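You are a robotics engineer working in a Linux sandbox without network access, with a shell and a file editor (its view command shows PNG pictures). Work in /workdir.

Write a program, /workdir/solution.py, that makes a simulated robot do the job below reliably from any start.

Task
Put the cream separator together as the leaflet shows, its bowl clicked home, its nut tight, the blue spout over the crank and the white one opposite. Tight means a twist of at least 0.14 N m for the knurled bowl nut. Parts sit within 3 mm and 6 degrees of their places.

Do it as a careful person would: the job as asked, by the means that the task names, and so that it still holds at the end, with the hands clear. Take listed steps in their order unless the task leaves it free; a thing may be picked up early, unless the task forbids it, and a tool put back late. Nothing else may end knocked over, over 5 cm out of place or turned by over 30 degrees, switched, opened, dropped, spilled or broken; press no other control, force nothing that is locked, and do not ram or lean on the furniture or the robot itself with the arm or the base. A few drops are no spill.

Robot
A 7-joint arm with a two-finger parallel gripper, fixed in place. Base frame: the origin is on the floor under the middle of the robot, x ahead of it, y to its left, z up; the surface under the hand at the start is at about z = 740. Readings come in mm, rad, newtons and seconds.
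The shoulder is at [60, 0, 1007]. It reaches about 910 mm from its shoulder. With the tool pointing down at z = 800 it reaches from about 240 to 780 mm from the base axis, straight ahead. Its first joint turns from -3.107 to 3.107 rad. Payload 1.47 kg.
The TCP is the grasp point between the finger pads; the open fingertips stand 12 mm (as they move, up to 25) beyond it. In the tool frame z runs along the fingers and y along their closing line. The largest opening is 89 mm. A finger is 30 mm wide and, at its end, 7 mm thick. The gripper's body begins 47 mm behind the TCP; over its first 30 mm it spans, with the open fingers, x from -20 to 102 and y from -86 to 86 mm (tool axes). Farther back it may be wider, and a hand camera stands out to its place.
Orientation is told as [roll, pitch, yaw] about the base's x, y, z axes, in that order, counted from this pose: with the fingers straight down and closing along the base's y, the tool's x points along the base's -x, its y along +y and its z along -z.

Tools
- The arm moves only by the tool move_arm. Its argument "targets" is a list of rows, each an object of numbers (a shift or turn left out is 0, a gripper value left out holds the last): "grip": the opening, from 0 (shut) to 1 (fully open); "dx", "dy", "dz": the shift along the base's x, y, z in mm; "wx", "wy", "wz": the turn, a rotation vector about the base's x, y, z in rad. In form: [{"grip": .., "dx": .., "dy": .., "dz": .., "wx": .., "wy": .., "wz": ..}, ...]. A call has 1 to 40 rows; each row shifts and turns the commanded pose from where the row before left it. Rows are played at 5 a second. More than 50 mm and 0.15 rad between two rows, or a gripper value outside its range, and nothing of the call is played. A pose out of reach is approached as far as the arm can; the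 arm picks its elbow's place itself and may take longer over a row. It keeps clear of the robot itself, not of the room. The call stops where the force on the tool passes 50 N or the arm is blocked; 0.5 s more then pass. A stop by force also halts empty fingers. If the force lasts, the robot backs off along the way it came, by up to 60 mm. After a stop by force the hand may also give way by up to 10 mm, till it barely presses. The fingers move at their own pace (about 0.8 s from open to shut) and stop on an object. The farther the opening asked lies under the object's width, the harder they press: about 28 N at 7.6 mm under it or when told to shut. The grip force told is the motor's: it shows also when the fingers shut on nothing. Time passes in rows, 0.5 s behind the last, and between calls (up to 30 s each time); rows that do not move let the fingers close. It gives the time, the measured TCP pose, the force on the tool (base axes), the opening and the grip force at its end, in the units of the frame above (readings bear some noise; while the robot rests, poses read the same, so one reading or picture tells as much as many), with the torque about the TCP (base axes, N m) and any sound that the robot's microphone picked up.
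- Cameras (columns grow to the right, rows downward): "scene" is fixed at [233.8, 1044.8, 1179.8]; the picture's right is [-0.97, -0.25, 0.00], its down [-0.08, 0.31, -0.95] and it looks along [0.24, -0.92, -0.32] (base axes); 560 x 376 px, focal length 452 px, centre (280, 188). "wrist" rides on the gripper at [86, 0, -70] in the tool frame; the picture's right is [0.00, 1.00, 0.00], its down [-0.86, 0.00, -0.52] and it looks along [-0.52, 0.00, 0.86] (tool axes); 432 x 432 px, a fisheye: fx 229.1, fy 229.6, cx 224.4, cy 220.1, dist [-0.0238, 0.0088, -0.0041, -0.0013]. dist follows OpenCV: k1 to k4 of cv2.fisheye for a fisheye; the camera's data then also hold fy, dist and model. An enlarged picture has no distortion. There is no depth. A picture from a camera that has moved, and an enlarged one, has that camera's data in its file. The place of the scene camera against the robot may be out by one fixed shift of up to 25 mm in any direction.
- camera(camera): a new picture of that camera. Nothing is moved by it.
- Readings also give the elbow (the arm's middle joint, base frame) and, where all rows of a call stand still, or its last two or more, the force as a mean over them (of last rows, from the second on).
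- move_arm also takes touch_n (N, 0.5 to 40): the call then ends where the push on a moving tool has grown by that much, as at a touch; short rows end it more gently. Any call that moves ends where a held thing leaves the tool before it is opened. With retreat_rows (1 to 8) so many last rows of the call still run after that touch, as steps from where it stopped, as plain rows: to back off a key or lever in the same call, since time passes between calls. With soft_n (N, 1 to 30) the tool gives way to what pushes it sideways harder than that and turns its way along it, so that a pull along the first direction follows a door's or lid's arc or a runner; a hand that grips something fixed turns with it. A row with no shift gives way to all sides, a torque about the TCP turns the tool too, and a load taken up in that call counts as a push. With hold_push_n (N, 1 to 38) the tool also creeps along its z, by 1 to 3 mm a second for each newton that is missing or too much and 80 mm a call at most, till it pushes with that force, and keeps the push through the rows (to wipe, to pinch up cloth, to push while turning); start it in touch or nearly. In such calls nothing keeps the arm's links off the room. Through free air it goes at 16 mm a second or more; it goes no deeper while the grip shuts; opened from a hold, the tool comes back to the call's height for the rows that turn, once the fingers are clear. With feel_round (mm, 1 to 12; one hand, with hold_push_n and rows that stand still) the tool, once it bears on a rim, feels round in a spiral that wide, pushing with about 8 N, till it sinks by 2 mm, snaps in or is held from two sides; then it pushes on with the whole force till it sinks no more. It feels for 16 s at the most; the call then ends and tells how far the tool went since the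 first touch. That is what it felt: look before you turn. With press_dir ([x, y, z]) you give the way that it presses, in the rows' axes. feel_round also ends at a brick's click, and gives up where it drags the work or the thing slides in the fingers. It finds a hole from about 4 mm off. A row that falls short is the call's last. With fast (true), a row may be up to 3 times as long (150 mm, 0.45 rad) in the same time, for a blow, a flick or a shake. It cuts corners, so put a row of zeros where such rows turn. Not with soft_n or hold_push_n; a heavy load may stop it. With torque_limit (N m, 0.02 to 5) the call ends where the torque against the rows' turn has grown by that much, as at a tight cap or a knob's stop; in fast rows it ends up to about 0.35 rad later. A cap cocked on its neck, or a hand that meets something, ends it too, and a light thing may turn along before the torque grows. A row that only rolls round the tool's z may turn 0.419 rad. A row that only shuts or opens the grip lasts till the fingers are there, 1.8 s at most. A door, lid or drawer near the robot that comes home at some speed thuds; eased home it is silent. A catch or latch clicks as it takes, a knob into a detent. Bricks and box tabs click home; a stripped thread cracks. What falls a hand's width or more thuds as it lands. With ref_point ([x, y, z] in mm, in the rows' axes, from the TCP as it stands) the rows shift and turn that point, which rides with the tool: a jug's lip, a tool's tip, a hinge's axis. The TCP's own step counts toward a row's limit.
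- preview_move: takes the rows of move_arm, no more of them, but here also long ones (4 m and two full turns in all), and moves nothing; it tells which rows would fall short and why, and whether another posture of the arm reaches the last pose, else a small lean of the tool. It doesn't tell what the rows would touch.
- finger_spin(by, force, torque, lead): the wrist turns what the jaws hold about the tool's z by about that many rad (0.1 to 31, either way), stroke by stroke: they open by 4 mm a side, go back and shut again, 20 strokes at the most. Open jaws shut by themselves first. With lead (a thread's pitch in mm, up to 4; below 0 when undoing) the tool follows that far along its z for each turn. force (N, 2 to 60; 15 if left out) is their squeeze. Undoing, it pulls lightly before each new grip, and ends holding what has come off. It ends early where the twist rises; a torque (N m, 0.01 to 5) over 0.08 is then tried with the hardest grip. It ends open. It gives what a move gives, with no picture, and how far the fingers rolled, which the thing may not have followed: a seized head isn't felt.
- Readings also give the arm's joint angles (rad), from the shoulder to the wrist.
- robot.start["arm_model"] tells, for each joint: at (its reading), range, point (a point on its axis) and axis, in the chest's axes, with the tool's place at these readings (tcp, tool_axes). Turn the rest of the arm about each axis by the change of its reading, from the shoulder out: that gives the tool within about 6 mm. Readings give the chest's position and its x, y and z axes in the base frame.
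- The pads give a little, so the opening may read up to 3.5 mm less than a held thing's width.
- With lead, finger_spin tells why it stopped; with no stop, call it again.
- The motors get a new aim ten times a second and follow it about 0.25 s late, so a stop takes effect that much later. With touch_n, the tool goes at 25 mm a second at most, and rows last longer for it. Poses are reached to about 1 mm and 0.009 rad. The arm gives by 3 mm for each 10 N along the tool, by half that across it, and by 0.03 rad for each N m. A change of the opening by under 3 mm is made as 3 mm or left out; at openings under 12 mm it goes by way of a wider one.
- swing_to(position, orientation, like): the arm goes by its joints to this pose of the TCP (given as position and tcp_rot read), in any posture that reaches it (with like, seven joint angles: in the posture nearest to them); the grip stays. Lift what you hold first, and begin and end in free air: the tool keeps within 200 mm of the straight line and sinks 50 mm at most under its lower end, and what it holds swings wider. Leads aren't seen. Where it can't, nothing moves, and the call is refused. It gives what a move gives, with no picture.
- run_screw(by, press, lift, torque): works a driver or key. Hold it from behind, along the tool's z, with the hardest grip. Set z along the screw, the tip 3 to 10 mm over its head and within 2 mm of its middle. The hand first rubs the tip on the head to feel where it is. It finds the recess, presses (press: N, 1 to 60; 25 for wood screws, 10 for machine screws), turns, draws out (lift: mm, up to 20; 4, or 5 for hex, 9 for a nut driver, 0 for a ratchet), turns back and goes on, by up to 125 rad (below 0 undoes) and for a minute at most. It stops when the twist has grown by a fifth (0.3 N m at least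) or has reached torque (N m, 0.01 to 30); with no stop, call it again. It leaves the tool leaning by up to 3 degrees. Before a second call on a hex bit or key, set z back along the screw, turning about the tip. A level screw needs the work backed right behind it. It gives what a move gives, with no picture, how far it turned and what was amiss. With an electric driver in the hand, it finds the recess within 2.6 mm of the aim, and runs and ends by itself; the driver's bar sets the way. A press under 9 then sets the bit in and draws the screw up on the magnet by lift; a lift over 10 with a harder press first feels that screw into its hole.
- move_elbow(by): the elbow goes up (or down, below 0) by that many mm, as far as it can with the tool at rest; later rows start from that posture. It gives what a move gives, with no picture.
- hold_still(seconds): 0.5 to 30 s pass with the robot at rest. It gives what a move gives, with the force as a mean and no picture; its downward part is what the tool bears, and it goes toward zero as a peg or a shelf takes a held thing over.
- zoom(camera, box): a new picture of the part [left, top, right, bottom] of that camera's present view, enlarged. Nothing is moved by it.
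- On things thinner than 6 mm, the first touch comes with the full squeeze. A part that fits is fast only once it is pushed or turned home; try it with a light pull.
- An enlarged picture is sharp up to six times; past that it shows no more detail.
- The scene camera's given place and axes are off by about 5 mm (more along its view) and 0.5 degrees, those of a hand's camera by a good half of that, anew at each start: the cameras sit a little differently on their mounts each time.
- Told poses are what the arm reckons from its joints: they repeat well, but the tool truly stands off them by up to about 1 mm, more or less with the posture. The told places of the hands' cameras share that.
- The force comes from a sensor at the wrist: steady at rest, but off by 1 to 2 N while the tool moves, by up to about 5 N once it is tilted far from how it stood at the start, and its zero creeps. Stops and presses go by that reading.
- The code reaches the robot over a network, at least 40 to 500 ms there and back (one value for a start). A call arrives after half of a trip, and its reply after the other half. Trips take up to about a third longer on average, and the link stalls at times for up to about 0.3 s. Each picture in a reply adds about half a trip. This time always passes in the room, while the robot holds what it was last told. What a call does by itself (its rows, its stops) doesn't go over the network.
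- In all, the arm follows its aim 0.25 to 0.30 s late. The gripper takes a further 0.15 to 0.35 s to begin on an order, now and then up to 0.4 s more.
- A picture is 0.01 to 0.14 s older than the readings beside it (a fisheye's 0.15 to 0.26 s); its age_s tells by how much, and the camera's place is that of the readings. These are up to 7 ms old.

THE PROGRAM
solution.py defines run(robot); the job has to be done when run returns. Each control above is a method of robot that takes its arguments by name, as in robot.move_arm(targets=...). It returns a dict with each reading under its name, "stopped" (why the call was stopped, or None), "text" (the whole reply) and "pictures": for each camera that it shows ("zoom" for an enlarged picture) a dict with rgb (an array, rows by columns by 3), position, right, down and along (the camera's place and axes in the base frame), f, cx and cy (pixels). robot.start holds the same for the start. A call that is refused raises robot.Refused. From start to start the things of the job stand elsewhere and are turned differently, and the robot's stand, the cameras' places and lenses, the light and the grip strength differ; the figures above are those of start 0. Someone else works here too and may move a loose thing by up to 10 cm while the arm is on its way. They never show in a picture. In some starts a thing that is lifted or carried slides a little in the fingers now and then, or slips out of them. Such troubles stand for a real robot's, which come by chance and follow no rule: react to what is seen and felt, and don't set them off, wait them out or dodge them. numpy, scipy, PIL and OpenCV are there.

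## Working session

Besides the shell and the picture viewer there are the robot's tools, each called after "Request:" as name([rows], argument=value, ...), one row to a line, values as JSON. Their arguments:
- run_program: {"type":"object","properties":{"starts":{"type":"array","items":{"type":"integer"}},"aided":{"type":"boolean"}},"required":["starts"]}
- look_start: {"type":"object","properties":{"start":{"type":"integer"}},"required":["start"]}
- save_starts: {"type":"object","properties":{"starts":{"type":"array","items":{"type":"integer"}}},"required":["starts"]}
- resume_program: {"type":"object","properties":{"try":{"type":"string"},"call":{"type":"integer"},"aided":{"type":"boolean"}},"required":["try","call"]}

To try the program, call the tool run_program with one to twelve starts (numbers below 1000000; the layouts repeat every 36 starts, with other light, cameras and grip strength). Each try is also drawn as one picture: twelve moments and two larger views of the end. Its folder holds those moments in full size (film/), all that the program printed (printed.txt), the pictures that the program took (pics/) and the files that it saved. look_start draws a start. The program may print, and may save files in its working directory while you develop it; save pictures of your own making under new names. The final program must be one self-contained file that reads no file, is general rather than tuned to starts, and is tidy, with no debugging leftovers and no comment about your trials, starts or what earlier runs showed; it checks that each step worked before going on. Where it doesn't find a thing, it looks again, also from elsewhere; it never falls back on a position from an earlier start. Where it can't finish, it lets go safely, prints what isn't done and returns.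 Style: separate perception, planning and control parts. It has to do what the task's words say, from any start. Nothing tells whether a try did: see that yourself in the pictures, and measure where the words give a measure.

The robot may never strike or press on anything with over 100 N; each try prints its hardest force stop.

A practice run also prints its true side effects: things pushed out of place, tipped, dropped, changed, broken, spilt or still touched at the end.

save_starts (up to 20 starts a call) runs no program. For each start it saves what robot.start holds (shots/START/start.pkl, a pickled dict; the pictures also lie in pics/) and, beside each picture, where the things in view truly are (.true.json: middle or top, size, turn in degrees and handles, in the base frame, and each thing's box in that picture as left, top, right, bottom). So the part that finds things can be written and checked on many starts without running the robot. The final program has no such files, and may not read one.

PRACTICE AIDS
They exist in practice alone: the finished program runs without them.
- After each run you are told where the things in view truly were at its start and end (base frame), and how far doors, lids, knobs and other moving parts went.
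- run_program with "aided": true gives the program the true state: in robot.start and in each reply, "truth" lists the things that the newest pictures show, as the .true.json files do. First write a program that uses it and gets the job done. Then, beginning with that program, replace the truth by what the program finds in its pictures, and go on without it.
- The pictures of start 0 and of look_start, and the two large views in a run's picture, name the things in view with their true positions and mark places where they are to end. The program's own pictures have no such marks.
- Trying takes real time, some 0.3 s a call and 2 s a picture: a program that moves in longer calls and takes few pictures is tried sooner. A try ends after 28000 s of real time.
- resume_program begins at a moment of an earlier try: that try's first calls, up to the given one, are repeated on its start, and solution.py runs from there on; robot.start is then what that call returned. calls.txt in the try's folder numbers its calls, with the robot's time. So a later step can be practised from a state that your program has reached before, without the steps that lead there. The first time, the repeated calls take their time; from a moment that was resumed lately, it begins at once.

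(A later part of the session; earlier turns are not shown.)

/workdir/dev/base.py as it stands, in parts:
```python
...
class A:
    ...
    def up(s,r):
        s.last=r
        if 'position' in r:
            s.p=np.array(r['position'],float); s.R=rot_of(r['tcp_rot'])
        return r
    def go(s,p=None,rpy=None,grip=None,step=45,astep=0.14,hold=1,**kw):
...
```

View /tmp/m.png

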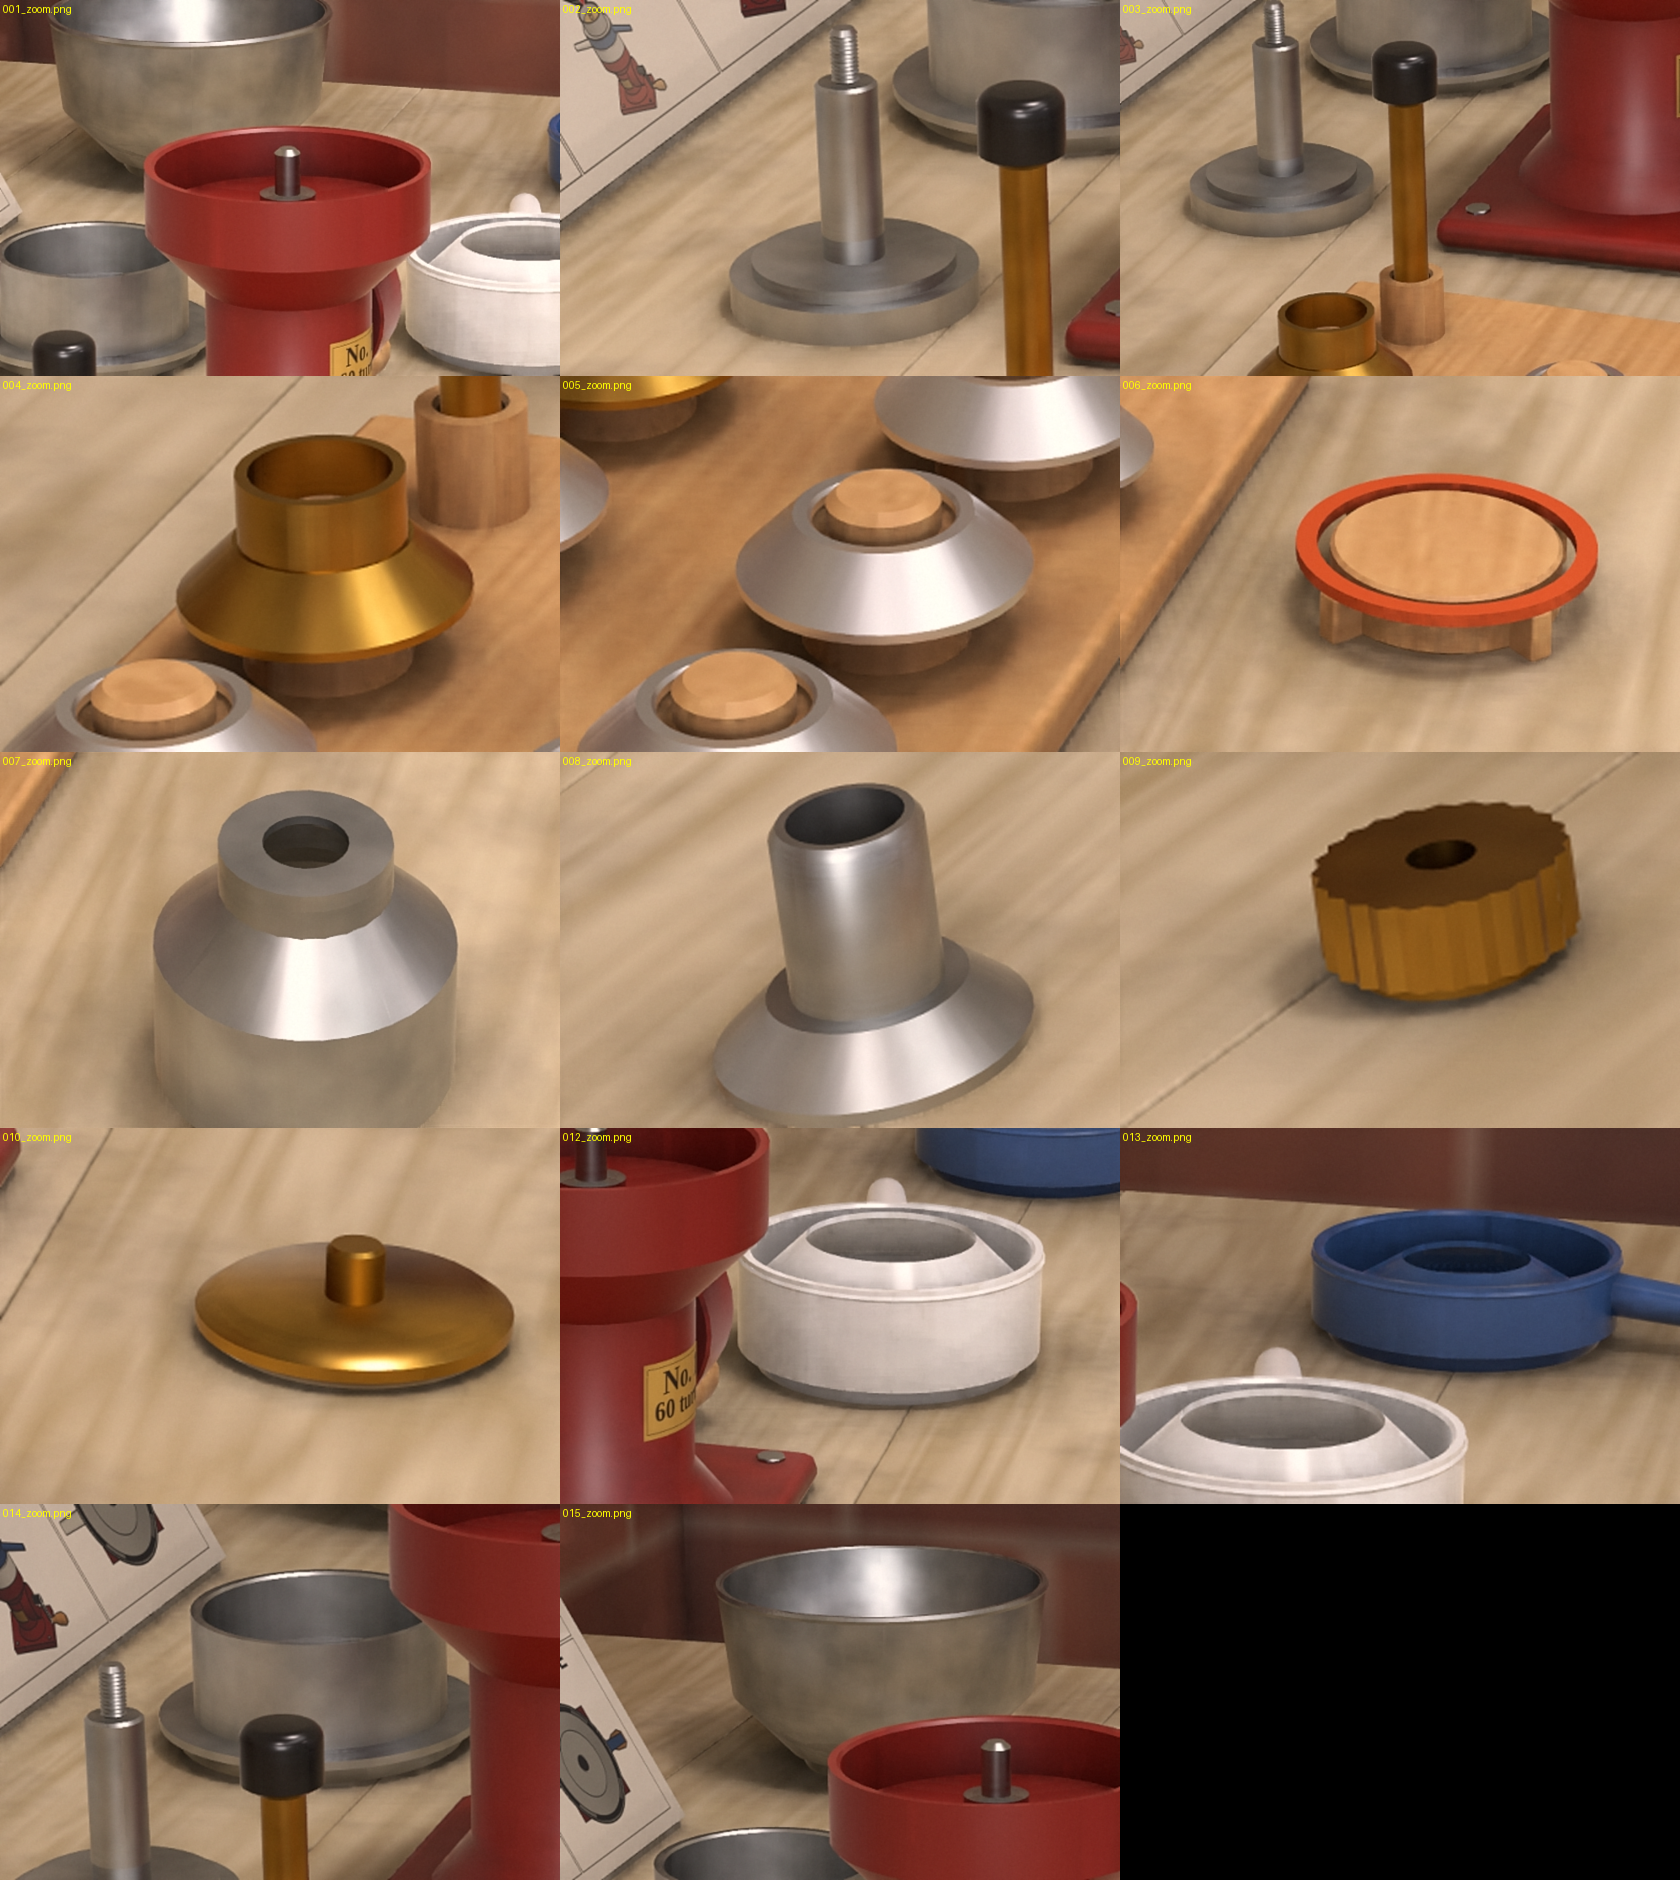

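View /tmp/m2.png

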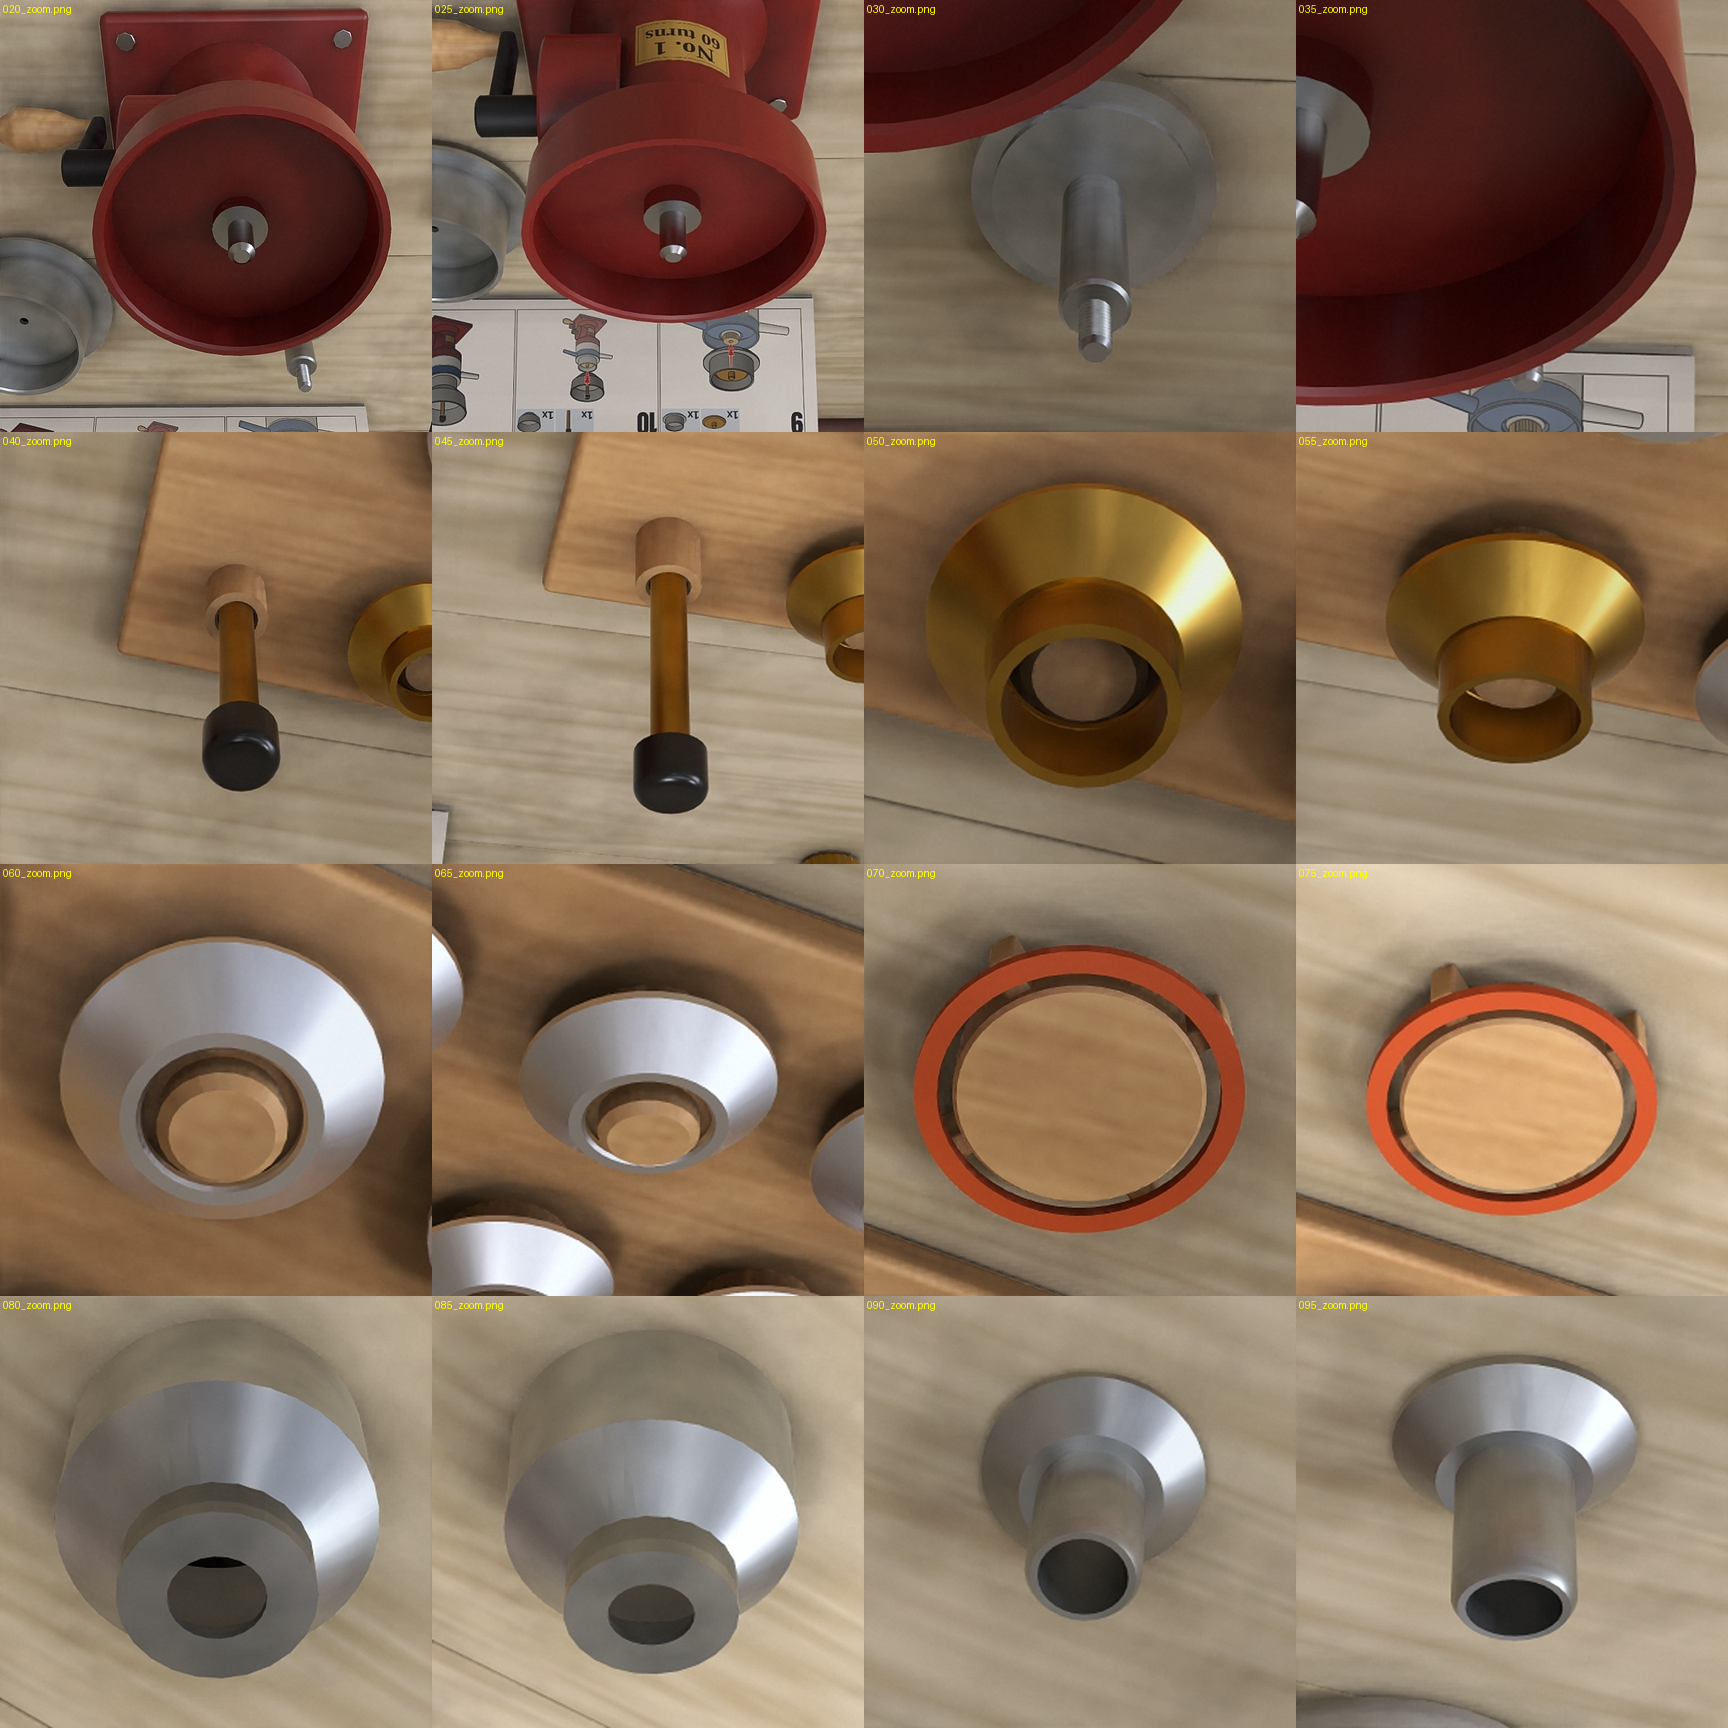

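View /tmp/m3.png

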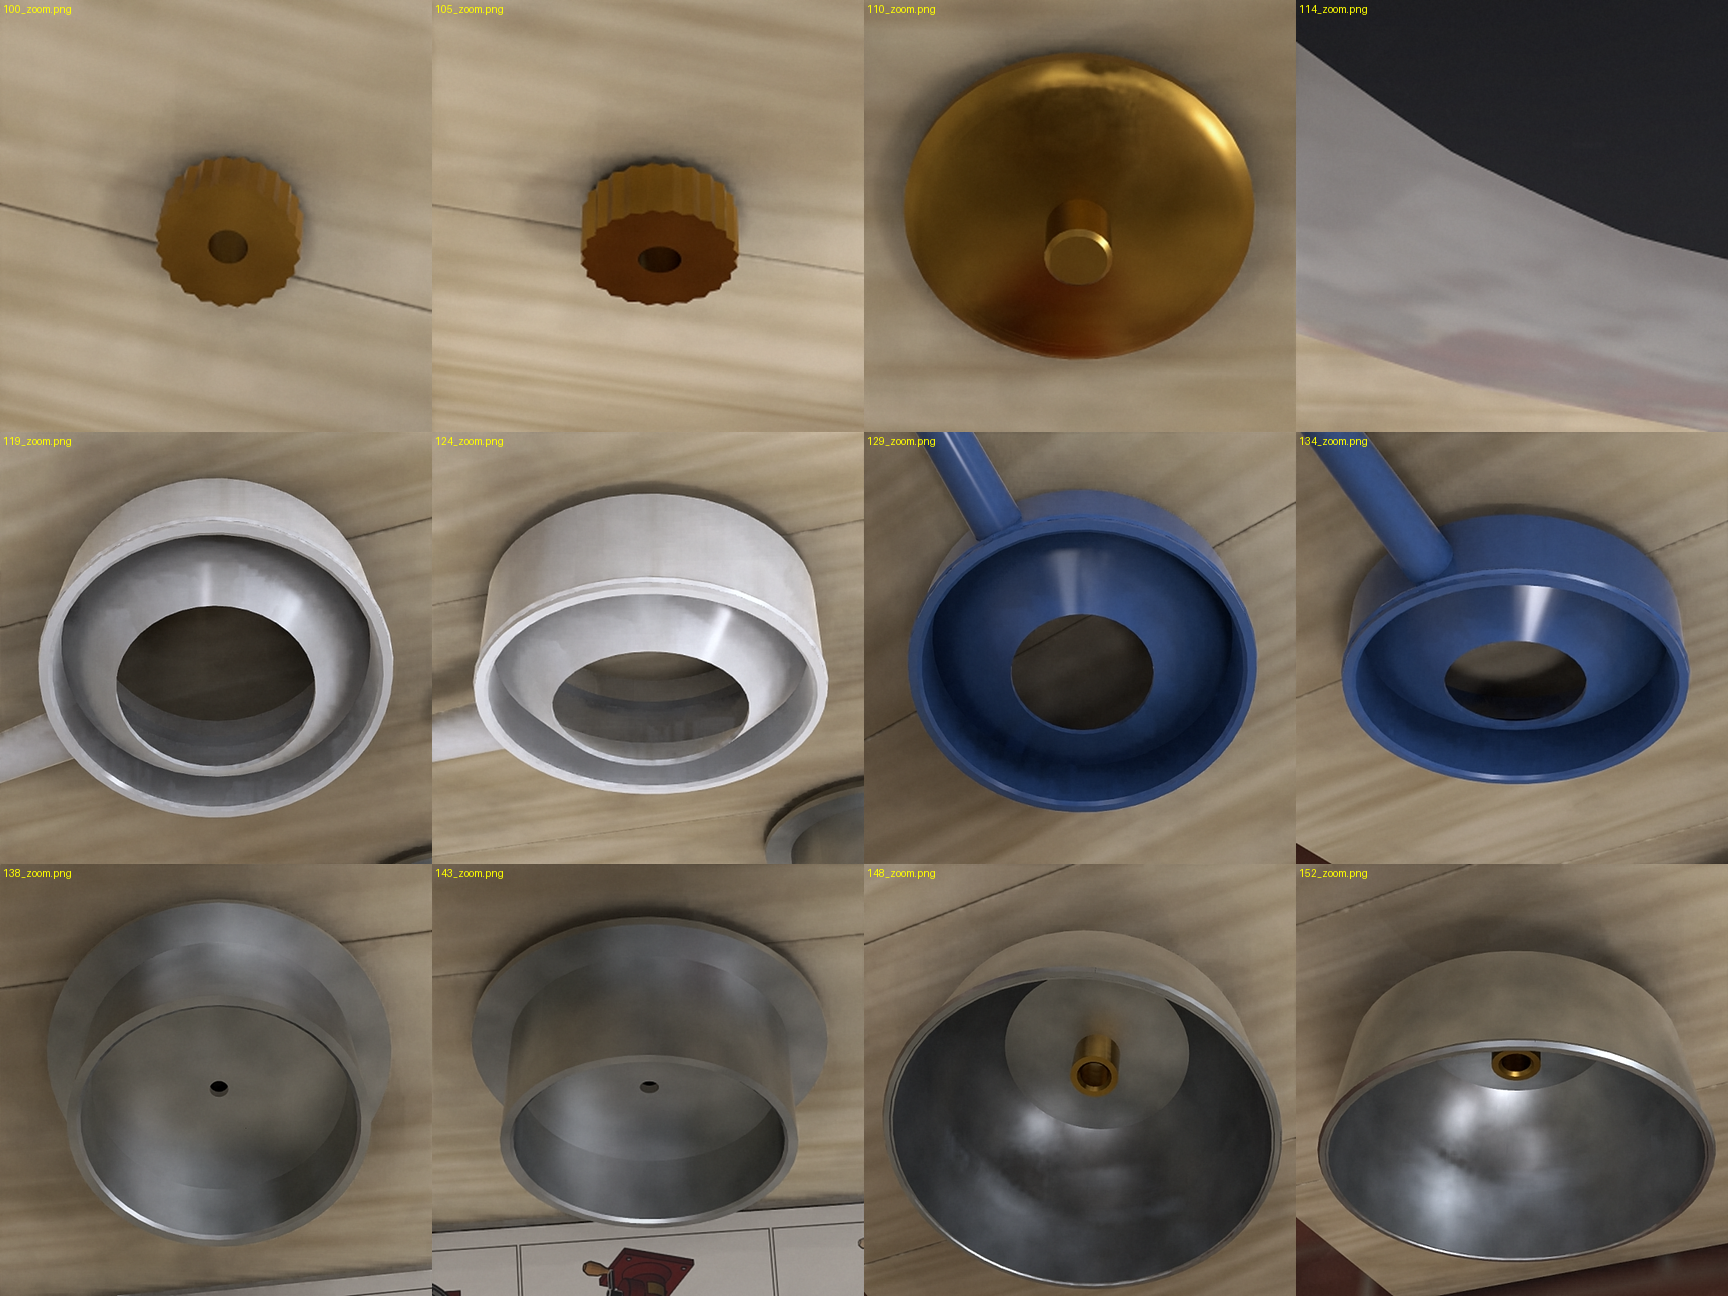

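```bash
cd /workdir; cat dev/base.py > solution.py; cat >> solution.py <<'E'
def short(tag,r):
    print(tag,'t',r['time'],r['position'],r['tcp_rot'],'F',r['ft_force'],'gap',r['finger_gap'],r['grasp_force'],'q',r['joint angles'],r['stopped'])
def run(robot):
    a=A(robot)
    r=a.up(robot.swing_to(position=[420,0,1100],orientation=[0,0,3.14],like=[0,-0.3,0,1.9,0,1.5,0])); print(r['text'])
    for p,y in (([420,300,1000],3.14),([650,300,1000],3.14),([650,-300,1000],3.14),([400,-400,1000],2),([400,400,1000],2),([400,400,1000],4),([400,400,1000],5.5),([400,0,1000],4.7),([400,0,1000],3.14),([400,0,1000],1.57),([330,-110,900],3.14)):
        short('go',a.go(p,[0,0,y]))
    for i in range(3): short('zero',a.up(robot.move_arm(targets=[{'dx':0}])))
    for i in range(4): short('dx.3',a.up(robot.move_arm(targets=[{'dx':0.3}])))
    for i in range(3): short('dy.2',a.up(robot.move_arm(targets=[{'dy':0.2}])))
    for g in (1,0.8,0.6,0.35,0.15,0):
        short('grip',a.up(robot.move_arm(targets=[{'grip':g}])))
        a.go([330,-110,780])
        r=a.up(robot.move_arm(targets=[{'dz':-5}]*8,touch_n=3)); short('touch',r)
        if g==1: print(r['text'])
        short('zero',a.up(robot.move_arm(targets=[{'dx':0}])))
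        short('up',a.up(robot.move_arm(targets=[{'dz':10}])))
    r=robot.preview_move(targets=[{'dx':500,'dz':10}]); print(r)
E
```

```text
(no output)
```

Request:
run_program(starts=[0])

```text
start 0: the program ran to its end; ended at 99 s after 53 calls; force stops 0; side effects: none; picture: runs/006_start0/film.png
truly, at the start (base frame, mm): bowl ring middle [382.0, 241.0, 753.0], turned -85.0 degrees; disc carrier middle [695.0, 445.0, 762.0], turned 166.0 degrees; separator disc middle [489.0, 449.0, 771.0], turned -92.0 degrees; separator disc middle [487.0, 379.0, 771.0], turned -92.0 degrees; separator disc middle [484.0, 309.0, 771.0], turned -92.0 degrees; separator disc middle [481.0, 239.0, 771.0], turned -92.0 degrees; separator disc middle [573.0, 446.0, 771.0], turned -92.0 degrees; separator disc middle [570.0, 376.0, 771.0], turned -92.0 degrees; separator disc middle [568.0, 306.0, 771.0], turned -92.0 degrees; top disc middle [565.0, 236.0, 777.0], turned -92.0 degrees; bowl hood middle [363.0, 513.0, 768.0], turned -34.0 degrees; skim milk spout middle [480.0, -233.0, 764.0], turned 102.0 degrees; cream spout middle [425.0, -469.0, 756.0], turned 175.0 degrees; float chamber middle [663.0, -139.0, 763.0], turned -8.0 degrees; milk float middle [378.0, 12.0, 750.0], turned 79.0 degrees; milk tank middle [714.0, -445.0, 784.0], turned 153.0 degrees
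truly, at the end (base frame, mm): bowl ring middle [382.0, 241.0, 753.0], turned -85.0 degrees; disc carrier middle [695.0, 445.0, 762.0], turned 166.0 degrees; separator disc middle [489.0, 449.0, 771.0], turned -92.0 degrees; separator disc middle [487.0, 379.0, 771.0], turned -92.0 degrees; separator disc middle [484.0, 309.0, 771.0], turned -92.0 degrees; separator disc middle [481.0, 239.0, 771.0], turned -92.0 degrees; separator disc middle [573.0, 446.0, 771.0], turned -92.0 degrees; separator disc middle [570.0, 376.0, 771.0], turned -92.0 degrees; separator disc middle [568.0, 306.0, 771.0], turned -92.0 degrees; top disc middle [565.0, 236.0, 777.0], turned -92.0 degrees; bowl hood middle [363.0, 513.0, 768.0], turned -34.0 degrees; skim milk spout middle [480.0, -233.0, 764.0], turned 102.0 degrees; cream spout middle [425.0, -469.0, 756.0], turned 175.0 degrees; float chamber middle [663.0, -139.0, 763.0], turned -8.0 degrees; milk float middle [378.0, 12.0, 750.0], turned 79.0 degrees; milk tank middle [714.0, -445.0, 784.0], turned 153.0 degrees
64.9] [-0.002, 0.002, -3.14] F [0.2, 0.2, 1.1] gap 30.8 0.0 q [-2.187, 1.1, 1.581, 2.758, -1.372, 1.14, 0.527] stopped in row 5: the force on the tool changed by as much as was asked; the commanded pose now lies on the row's line, as far along as the tool got
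zero t 82.8 [330.8, -109.9, 764.9] [-0.002, 0.002, -3.14] F [0.0, 0.0, 0.5] gap 30.8 0.0 q [-2.187, 1.1, 1.583, 2.758, -1.372, 1.138, 0.527] None
up t 83.9 [330.7, -109.8, 774.7] [-0.002, 0.003, -3.14] F [0.1, 0.1, 0.0] gap 30.8 0.0 q [-2.208, 1.101, 1.627, 2.759, -1.333, 1.155, 0.513] None
grip t 85.7 [329.9, -110.1, 774.8] [-0.002, 0.002, -3.14] F [0.1, 0.2, -0.1] gap 12.9 0.0 q [-2.213, 1.101, 1.627, 2.761, -1.333, 1.155, 0.511] None
touch t 89.0 [330.5, -109.9, 765.2] [-0.002, 0.002, -3.14] F [0.0, -0.1, 0.4] gap 12.9 0.1 q [-2.189, 1.089, 1.583, 2.758, -1.365, 1.131, 0.524] stopped in row 5: the force on the tool changed by as much as was asked; the commanded pose now lies on the row's line, as far along as the tool got
zero t 90.2 [330.5, -109.8, 765.2] [-0.002, 0.002, -3.14] F [-0.1, -0.1, 0.3] gap 12.9 0.2 q [-2.189, 1.091, 1.583, 2.758, -1.367, 1.129, 0.524] None
up t 91.3 [330.6, -109.9, 774.9] [-0.002, 0.003, -3.14] F [0.1, 0.1, -0.2] gap 12.9 0.0 q [-2.211, 1.093, 1.628, 2.761, -1.33, 1.147, 0.511] None
grip t 92.9 [330.7, -110.1, 775.2] [-0.002, 0.002, -3.14] F [-0.1, -0.1, -0.1] gap 0.0 22.9 q [-2.211, 1.093, 1.628, 2.761, -1.328, 1.147, 0.51] None
touch t 96.2 [330.2, -109.8, 764.5] [-0.002, 0.002, -3.14] F [-0.1, 0.0, 0.9] gap 0.0 22.4 q [-2.189, 1.082, 1.58, 2.759, -1.365, 1.121, 0.524] stopped in row 5: the force on the tool changed by as much as was asked; the commanded pose now lies on the row's line, as far along as the tool got
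zero t 97.4 [330.2, -109.7, 764.6] [-0.002, 0.002, -3.14] F [-0.1, -0.2, 0.5] gap 0.0 22.7 q [-2.189, 1.082, 1.581, 2.759, -1.367, 1.121, 0.524] None
up t 98.5 [330.0, -109.4, 774.6] [-0.002, 0.003, -3.14] F [0.0, 0.0, -0.2] gap 0.0 22.7 q [-2.213, 1.084, 1.628, 2.763, -1.326, 1.138, 0.51] None
{'stopped': None, 'text': 'would fall short: row 1 (row 1: the arm is stretched; short by 54.0 mm and 0.0 rad; no clear posture reaches the last pose from here; it does with the tool turned by [0.0, -0.524, 0.0] rad about the base axes)', 'would fall short': 'row 1 (row 1: the arm is stretched; short by 54.0 mm and 0.0 rad; no clear posture reaches the last pose from here; it does with the tool turned by [0.0, -0.524, 0.0] rad about the base axes)', 'pictures': {}}
```

```bash
cd /workdir; cat runs/006_start0/printed.txt | head -45 | cut -c1-220
```

```text
time: 3.8
position: [420.0, 0.2, 1099.8]
tcp_rot: [0.002, 0.002, -3.14]
ft_force: [0.1, 0.0, -0.1]
torque: [0.0, 0.02, -0.01]
finger_gap: 88.8
grasp_force: 0.0
joint angles: [0.009, -0.394, -0.005, 2.049, -0.003, 1.487, 0.002]
elbow: [-4.0, -1.2, 1297.9]
chest position: [0.0, -0.1, 1007.0]
chest axes: [[1.0, 0.0, 0.0], [0.0, 1.0, 0.0], [0.0, 0.0, 1.0]]
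go t 6.8 [419.8, 300.5, 999.6] [-0.003, -0.002, 3.142] F [0.1, -0.2, 0.0] gap 88.8 0.0 q [0.239, -0.024, 0.45, 1.972, 0.016, 1.192, 0.684] None
go t 9.2 [650.5, 299.2, 1000.4] [0.004, 0.003, 3.133] F [0.1, -0.1, 0.3] gap 88.8 0.1 q [0.321, 0.78, 0.321, 0.843, -0.229, 1.545, 0.567] None
go t 13.4 [650.4, -300.1, 1000.5] [-0.005, 0.002, -3.138] F [0.0, 0.0, 0.1] gap 88.8 0.0 q [-0.538, 0.773, 0.14, 0.833, -0.091, 1.541, -0.438] None
go t 16.3 [400.2, -399.2, 1000.0] [-0.002, -0.002, 1.998] F [0.2, -0.1, 0.1] gap 88.8 0.0 q [-0.745, 0.166, -0.131, 1.745, 0.026, 1.232, 0.258] None
go t 21.1 [400.3, 399.6, 999.9] [0.005, -0.004, 1.998] F [-0.1, 0.0, 0.1] gap 88.8 0.1 q [-0.07, 0.312, 1.072, 1.731, -0.281, 1.271, 2.208] None
go t 25.3 [400.3, 399.4, 1000.2] [-0.004, 0.002, -2.279] F [0.0, 0.1, 0.0] gap 88.8 0.1 q [-0.272, 0.586, 1.447, 1.714, -0.592, 1.381, 0.412] None
go t 28.7 [399.7, 400.5, 999.9] [0.002, 0.005, -0.786] F [0.1, -0.1, -0.1] gap 88.8 0.1 q [-0.271, 0.867, 1.651, 1.682, -0.86, 1.555, -0.918] None
go t 31.6 [399.9, 0.2, 1000.3] [0.002, 0.0, -1.581] F [-0.1, 0.0, 0.1] gap 88.8 0.0 q [-1.616, 1.222, 2.196, 2.297, -0.888, 1.754, -0.7] None
go t 35.2 [400.5, 0.5, 999.8] [-0.002, -0.007, 3.138] F [0.1, -0.1, 0.0] gap 88.8 0.0 q [-1.883, 0.906, 2.224, 2.328, -0.672, 1.499, 0.644] None
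go t 38.7 [400.3, 0.0, 999.9] [0.0, -0.001, 1.572] F [-0.1, 0.0, -0.1] gap 88.8 0.0 q [-2.238, 0.656, 2.414, 2.367, -0.431, 1.319, 1.972] None
go t 42.3 [329.1, -109.6, 899.8] [-0.005, 0.003, 3.136] F [0.0, 0.1, 0.0] gap 88.8 0.0 q [-2.285, 1.222, 2.086, 2.655, -0.96, 1.48, 0.442] None
zero t 43.5 [329.2, -109.7, 900.0] [-0.005, 0.003, 3.134] F [0.1, 0.0, 0.0] gap 88.8 0.1 q [-2.285, 1.222, 2.087, 2.655, -0.958, 1.48, 0.443] None
zero t 44.6 [329.2, -109.7, 900.0] [-0.005, 0.003, 3.134] F [0.1, 0.0, -0.1] gap 88.8 0.0 q [-2.285, 1.222, 2.087, 2.655, -0.958, 1.48, 0.443] None
zero t 45.8 [329.2, -109.7, 900.0] [-0.005, 0.003, 3.134] F [0.2, 0.2, 0.1] gap 88.8 0.1 q [-2.285, 1.222, 2.087, 2.655, -0.958, 1.48, 0.443] None
dx.3 t 47.1 [329.6, -110.7, 900.0] [-0.005, 0.003, 3.134] F [0.0, -0.1, 0.1] gap 88.8 0.1 q [-2.285, 1.222, 2.086, 2.653, -0.96, 1.48, 0.44] None
dx.3 t 48.3 [329.5, -110.7, 899.9] [-0.005, 0.003, 3.134] F [-0.1, 0.2, 0.0] gap 88.8 0.0 q [-2.285, 1.222, 2.086, 2.653, -0.96, 1.48, 0.44] None
dx.3 t 49.5 [330.6, -110.7, 900.2] [-0.005, 0.003, 3.134] F [-0.1, 0.1, 0.1] gap 88.8 0.1 q [-2.281, 1.218, 2.084, 2.651, -0.96, 1.478, 0.442] None
dx.3 t 50.7 [330.6, -110.7, 900.2] [-0.005, 0.003, 3.134] F [-0.2, 0.0, 0.1] gap 88.8 0.2 q [-2.281, 1.218, 2.084, 2.651, -0.96, 1.478, 0.442] None
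dy.2 t 51.8 [330.6, -110.7, 900.2] [-0.005, 0.003, 3.134] F [-0.1, 0.2, 0.0] gap 88.8 0.1 q [-2.281, 1.218, 2.084, 2.651, -0.96, 1.478, 0.442] None
dy.2 t 53.0 [330.6, -110.7, 900.2] [-0.005, 0.003, 3.134] F [0.0, 0.3, -0.1] gap 88.8 0.0 q [-2.281, 1.218, 2.084, 2.651, -0.96, 1.478, 0.442] None
dy.2 t 54.1 [330.2, -109.3, 899.9] [-0.005, 0.003, 3.134] F [0.0, 0.1, 0.0] gap 88.8 0.2 q [-2.281, 1.218, 2.086, 2.653, -0.96, 1.478, 0.445] None
grip t 55.3 [330.2, -109.4, 899.9] [-0.005, 0.003, 3.134] F [0.0, 0.1, 0.0] gap 88.8 0.0 q [-2.281, 1.218, 2.086, 2.653, -0.96, 1.478, 0.445] None
touch t 59.5 [330.3, -110.4, 752.3] [0.0, 0.002, -3.14] F [0.1, 0.5, 1.0] gap 88.8 0.0 q [-2.164, 1.134, 1.525, 2.752, -1.436, 1.152, 0.548] stopped in row 8: the force on the tool changed by as much as was asked; the co
time: 59.5
position: [330.3, -110.4, 752.3]
tcp_rot: [0.0, 0.002, -3.14]
ft_force: [0.1, 0.5, 1.0]
torque: [-0.06, -0.01, 0.0]
finger_gap: 88.8
grasp_force: 0.0
joint angles: [-2.164, 1.134, 1.525, 2.752, -1.436, 1.152, 0.548]
elbow: [-45.0, -250.1, 1129.0]
joints allow a turn about the tool's z of: [3.142, -3.491]
chest position: [0.0, -0.1, 1007.0]
```

```bash
cd /workdir
mkdir -p dev/src; cat > dev/kin_tmp.py <<'E'
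import math, pickle
import numpy as np, cv2
from scipy.spatial.transform import Rotation
DOWN=np.diag([-1.,1.,-1.])
def rotvec(v): return Rotation.from_rotvec(v).as_matrix()
def rot_of(rpy): return Rotation.from_euler('xyz',rpy).as_matrix()@DOWN
def rpy_of(R): return Rotation.from_matrix(R@DOWN).as_euler('xyz')
class Kin:
    def __init__(s,start):
        m=start['arm_model']; c=np.array(start['chest position'])
        s.at=np.array(m['at']); s.lim=np.array(m['range']); s.pt=np.array(m['point'])+c
        s.ax=np.array(m['axis']); s.ax/=np.linalg.norm(s.ax,axis=1)[:,None]
        s.p0=np.array(m['tcp'])+c; s.R0=np.array(m['tool_axes']).T; s.sh=s.pt[1]
    def fk(s,q):
        R=np.eye(3);t=np.zeros(3);P=[];A=[]
        for pt,ax,d in zip(s.pt,s.ax,q-s.at):
            P.append(R@pt+t);A.append(R@ax); T=rotvec(ax*d); t=t+R@(pt-T@pt); R=R@T
        return R@s.p0+t,R@s.R0,np.array(P),np.array(A)
    def ik(s,p,R):
        az=math.atan2(p[1]-s.sh[1],p[0]-s.sh[0]); hd=math.atan2(R[1,0],R[0,0])
        q=np.array([az,0.3,0,1.6,0,1.3,(az-hd+math.pi)%(2*math.pi)-math.pi]); fr=[0,1,3,4,5,6]
        for _ in range(40):
            pp,RR,P,A=s.fk(q); e=np.r_[p-pp,300*Rotation.from_matrix(R@RR.T).as_rotvec()]
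            if np.linalg.norm(e)<0.5: return q if np.all(q>s.lim[:,0]+.05) and np.all(q<s.lim[:,1]-.05) and q[3]>0.6 else None
            J=np.c_[np.cross(A,pp-P),300*A].T[:,fr]
            d=np.linalg.solve(J.T@J+100*np.eye(6),J.T@e); q[fr]+=d*min(1,0.5/np.abs(d).max())
        return None
def tool(heading,lean=0,az=0):
    c,s_=math.cos(heading),math.sin(heading)
    R=np.array([[c,s_,0],[s_,-c,0],[0,0,-1]])
    return rotvec(lean*np.array([math.sin(az),-math.cos(az),0]))@R
CAM=np.array([86.,0,-70]); CAX=np.array([[0,1,0],[-0.8555,0,-0.5178],[-0.5178,0,0.8555]])
class A:
    def __init__(s,robot):
        s.r=robot; s.k=Kin(robot.start); s.up(robot.start); s.cp,s.cR=s.p,s.R; s.log=[]
    def up(s,r):
        s.last=r; s.p=np.array(r['position'],float); s.R=rot_of(r['tcp_rot']); return r
    def swing(s,p,R):
        p=np.array(p,float); q=s.k.ik(p,R)
        if q is None: print('unreach',p); return None
        r=s.up(s.r.swing_to(position=[float(v) for v in p],orientation=[float(v) for v in rpy_of(R)],like=[float(v) for v in q])); s.cp,s.cR=p,R; return r
    def go(s,p=None,R=None,grip=None,step=45,astep=0.14,hold=0,**kw):
        p=s.cp if p is None else np.array(p,float); R=s.cR if R is None else R
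        d=p-s.cp; w=Rotation.from_matrix(R@s.cR.T).as_rotvec()
        n=max(1,int(math.ceil(max(np.linalg.norm(d)/step,np.linalg.norm(w)/astep))))
        row={k:float(v/n) for k,v in zip(('dx','dy','dz','wx','wy','wz'),np.r_[d,w])}
        if grip is not None: row['grip']=float(grip)
        r=s.up(s.r.move_arm(targets=[dict(row) for _ in range(n)]+[{'dx':0.}]*hold,**kw))
        if r['stopped'] and 'row' in r['stopped']:
            f=np.clip((s.p-s.cp)@d/max(d@d,1e-9),0,1); s.cp=s.cp+f*d; s.cR=rotvec(w*f)@s.cR
        else: s.cp,s.cR=p,R
        return r
    def proj(s,P):
        c=(np.atleast_2d(P)-s.p-s.R@CAM)@s.R@CAX.T; pic=s.r.start['pictures'].get('wrist') or dict(f=229.1,fy=229.6,cx=224.4,cy=220.1,dist=[-0.0238,0.0088,-0.0041,-0.0013])
        r=np.hypot(c[:,0],c[:,1])+1e-9; th=np.arctan2(r,c[:,2]); k=pic['dist']
        td=th*(1+k[0]*th**2+k[1]*th**4+k[2]*th**6+k[3]*th**8)
        return np.c_[pic['cx']+pic['f']*td*c[:,0]/r,pic['cy']+pic['fy']*td*c[:,1]/r]
    def zoom(s,box,tag):
        pic=s.r.zoom(camera='wrist',box=[int(round(b)) for b in box])['pictures']['zoom']
        s.log.append(dict(tag=tag,pic=dict(pic),p=s.p,R=s.R,q=s.last['joint angles'],gap=s.last['finger_gap'])); return pic
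    def zoom_at(s,P,rad,tag):
        uv=s.proj(P)[0]; h=max(36,229*rad/np.linalg.norm(np.array(P)-s.p-s.R@CAM))
        uv=np.clip(uv,h,432-h)
        return s.zoom([uv[0]-h,uv[1]-h,uv[0]+h,uv[1]+h],tag)
    def save(s): pickle.dump(s.log,open('log.pkl','wb'))
def short(tag,r):
    if r: print(tag,'t',r['time'],r['position'],r['tcp_rot'],'F',r['ft_force'],'T',r['torque'],'gap',r['finger_gap'],r['grasp_force'],'q',r['joint angles'],(r['stopped'] or '')[:70],{k:v for k,v in r.items() if 'sound' in k or 'hear' in k})
E
cat dev/kin_tmp.py > solution.py; cat >> solution.py <<'E'
def run(robot):
    a=A(robot)
    for az in (-0.8,-0.4,0,0.4,0.8):
        short('ov',a.swing([60+500*math.cos(az),500*math.sin(az),1090],tool(az,0.3,az)))
        a.zoom([104,0,344,240],'ovfar'); a.zoom([114,130,334,350],'ovnear')
    B=np.array([522,-9,875.])
    for h in (0,1.3,2.6,-1.3,-2.6):
        short('body',a.swing(B+[0,0,75],tool(h))); a.zoom_at(B,68,'body'); a.zoom_at(B,20,'body')
    for h,l in ((0,0.4),(0,-0.4),(1.57,0.4)):
        R=tool(h,l,h); short('body',a.swing(B-R@[0,0,120],R)); a.zoom_at(B,68,'body')
    L=[('base',(655,36,780),55),('plug',(557,159,808),65),('top',(565,236,775),35),('disc',(484,309,768),35),('ring',(382,241,750),45),
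       ('hood',(363,513,768),48),('carrier',(695,445,762),38),('nut',(792,297,746),25),('float',(378,12,748),42),('white',(473,-199,764),72),('blue',(459,-472,756),70),
       ('chamber',(663,-139,763),68),('tank',(714,-445,784),95)]
    for n,P,rad in L:
        P=np.array(P,float); az=math.atan2(P[1],P[0]-60); far=math.hypot(P[0]-60,P[1])>640
        for dh,l in ((0,0.55),(1.7,0.0),(-1.7,0.0),(2.7,-0.3)):
            R=tool(az+dh,l if dh==0 else 0,az)
            if dh==2.7: R=tool(az+dh,0.3,az)
            elif far and dh: R=tool(az+dh,0.45,az)
            p=P-R@[0,0,max(100,rad*2.0)]
            p[2]=max(p[2],930 if np.hypot(*(p-B)[:2])<190 or n in('tank','carrier','nut','top') else 0)
            a.go([a.cp[0],a.cp[1],max(a.cp[2],980)])
            r=a.swing([p[0],p[1],max(p[2],980)],R)
            if r is None: continue
            short(n,a.go(p)); a.zoom_at(P,rad,n)
    a.save()
E
```

```text
(no output)
```

Request:
run_program(starts=[0])

```text
start 0: the program ran to its end; ended at 476 s after 244 calls; force stops 0; side effects: none; picture: runs/007_start0/film.png
truly, at the start (base frame, mm): bowl ring middle [382.0, 241.0, 753.0], turned -85.0 degrees; disc carrier middle [695.0, 445.0, 762.0], turned 166.0 degrees; separator disc middle [489.0, 449.0, 771.0], turned -92.0 degrees; separator disc middle [487.0, 379.0, 771.0], turned -92.0 degrees; separator disc middle [484.0, 309.0, 771.0], turned -92.0 degrees; separator disc middle [481.0, 239.0, 771.0], turned -92.0 degrees; separator disc middle [573.0, 446.0, 771.0], turned -92.0 degrees; separator disc middle [570.0, 376.0, 771.0], turned -92.0 degrees; separator disc middle [568.0, 306.0, 771.0], turned -92.0 degrees; top disc middle [565.0, 236.0, 777.0], turned -92.0 degrees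; bowl hood middle [363.0, 513.0, 768.0], turned -34.0 degrees; skim milk spout middle [480.0, -233.0, 764.0], turned 102.0 degrees; cream spout middle [425.0, -469.0, 756.0], turned 175.0 degrees; float chamber middle [663.0, -139.0, 763.0], turned -8.0 degrees; milk float middle [378.0, 12.0, 750.0], turned 79.0 degrees; milk tank middle [714.0, -445.0, 784.0], turned 153.0 degrees
truly, at the end (base frame, mm): bowl ring middle [382.0, 241.0, 753.0], turned -85.0 degrees; disc carrier middle [695.0, 445.0, 762.0], turned 166.0 degrees; separator disc middle [489.0, 449.0, 771.0], turned -92.0 degrees; separator disc middle [487.0, 379.0, 771.0], turned -92.0 degrees; separator disc middle [484.0, 309.0, 771.0], turned -92.0 degrees; separator disc middle [481.0, 239.0, 771.0], turned -92.0 degrees; separator disc middle [573.0, 446.0, 771.0], turned -92.0 degrees; separator disc middle [570.0, 376.0, 771.0], turned -92.0 degrees; separator disc middle [568.0, 306.0, 771.0], turned -92.0 degrees; top disc middle [565.0, 236.0, 777.0], turned -92.0 degrees; bowl hood middle [363.0, 513.0, 768.0], turned -34.0 degrees; skim milk spout middle [480.0, -233.0, 764.0], turned 102.0 degrees; cream spout middle [425.0, -469.0, 756.0], turned 175.0 degrees; float chamber middle [663.0, -139.0, 763.0], turned -8.0 degrees; milk float middle [378.0, 12.0, 750.0], turned 79.0 degrees; milk tank middle [714.0, -445.0, 784.0], turned 153.0 degrees
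0.0, 0.0] gap 88.8 0.0 q [-0.401, 0.03, -0.047, 2.185, 0.0, 0.923, -1.696]  {}
white t 371.5 [473.4, -199.1, 907.9] [0.002, 0.002, 0.997] F [0.1, 0.2, -0.1] T [-0.02, 0.0, 0.01] gap 88.8 0.1 q [-0.428, 0.035, -0.021, 2.178, -0.002, 0.93, 1.698]  {}
white t 380.8 [434.5, -180.6, 900.9] [0.131, -0.269, -0.91] F [-0.2, 0.5, -0.4] T [-0.07, -0.05, -0.02] gap 88.8 0.0 q [-0.391, -0.262, -0.061, 2.623, -0.031, 0.482, -2.676]  {}
blue t 388.5 [411.7, -415.9, 874.9] [0.002, 0.55, 2.273] F [0.1, 0.2, -0.4] T [-0.05, 0.0, -0.03] gap 88.8 0.0 q [-0.869, 0.155, -0.002, 2.402, -0.019, 0.037, 0.017]  {}
blue t 395.1 [459.2, -472.1, 896.4] [-0.002, 0.002, -2.312] F [-0.4, 0.1, -0.1] T [-0.01, -0.07, 0.01] gap 88.8 0.0 q [-0.89, 0.567, 0.028, 1.464, -0.016, 1.112, -1.689]  {}
blue t 403.6 [459.4, -472.4, 896.4] [-0.004, -0.002, 0.574] F [-0.2, 0.0, 0.4] T [0.01, -0.04, 0.0] gap 88.8 0.2 q [-0.82, 0.564, -0.065, 1.47, 0.042, 1.107, 1.674]  {}
blue t 413.0 [432.7, -441.1, 890.2] [0.133, -0.269, -1.328] F [0.1, 0.0, -0.2] T [-0.03, -0.01, -0.01] gap 88.8 0.1 q [-0.908, 0.262, 0.038, 2.047, -0.014, 0.532, -2.691]  {}
chamber t 420.7 [594.1, -122.4, 929.8] [-0.002, 0.548, 2.917] F [0.0, 0.2, -0.1] T [-0.02, -0.01, -0.02] gap 88.8 0.1 q [-0.473, 0.04, 0.246, 2.349, -0.026, 0.206, 0.019]  {}
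chamber t 427.1 [662.9, -138.5, 898.8] [0.002, -0.002, -1.667] F [0.5, 0.1, 0.3] T [0.01, 0.06, -0.01] gap 88.8 0.1 q [-0.248, 0.562, 0.03, 1.466, -0.019, 1.112, -1.689]  {}
chamber t 435.6 [663.2, -139.3, 899.3] [0.0, -0.003, 1.217] F [0.0, -0.1, 0.1] T [0.02, -0.01, 0.01] gap 88.8 0.0 q [-0.197, 0.565, -0.04, 1.459, 0.028, 1.117, 1.681]  {}
chamber t 444.9 [623.6, -130.2, 929.8] [0.134, -0.269, -0.688] F [-0.3, 0.4, -0.1] T [-0.05, -0.05, -0.01] gap 88.8 0.0 q [-0.257, 0.206, 0.031, 1.998, -0.005, 0.639, -2.697]  {}
tank t 452.4 [632.3, -388.7, 945.6] [0.0, 0.552, 2.543] F [0.3, 0.1, 0.0] T [-0.01, 0.02, -0.02] gap 88.8 0.0 q [-0.579, 0.442, -0.019, 1.74, 0.014, 0.408, -0.007]  {}
tank t 458.7 [645.9, -398.1, 955.0] [0.447, -0.056, -2.052] F [-0.3, 0.1, -0.3] T [-0.02, -0.06, 0.0] gap 88.8 0.0 q [-0.607, 0.529, 0.012, 1.522, -0.01, 0.642, -1.695]  {}
tank t 466.8 [646.0, -398.6, 955.6] [-0.45, -0.054, 0.855] F [-0.3, 0.2, -0.2] T [-0.02, -0.06, 0.01] gap 88.8 0.0 q [-0.602, 0.527, 0.005, 1.524, -0.01, 0.637, 1.709]  {}
tank t 475.7 [667.3, -413.4, 966.0] [0.131, -0.272, -1.06] F [-0.1, 0.0, -0.1] T [0.01, -0.04, 0.01] gap 88.8 0.0 q [-0.634, 0.747, 0.061, 1.066, -0.051, 1.026, -2.676]  {}
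```

```bash
cd /workdir; ls runs/007_start0; grep -c . runs/007_start0/printed.txt; grep unreach runs/007_start0/printed.txt
```

```text
calls.txt
film
film.png
log.pkl
pics
printed.txt
solution.py
65
```

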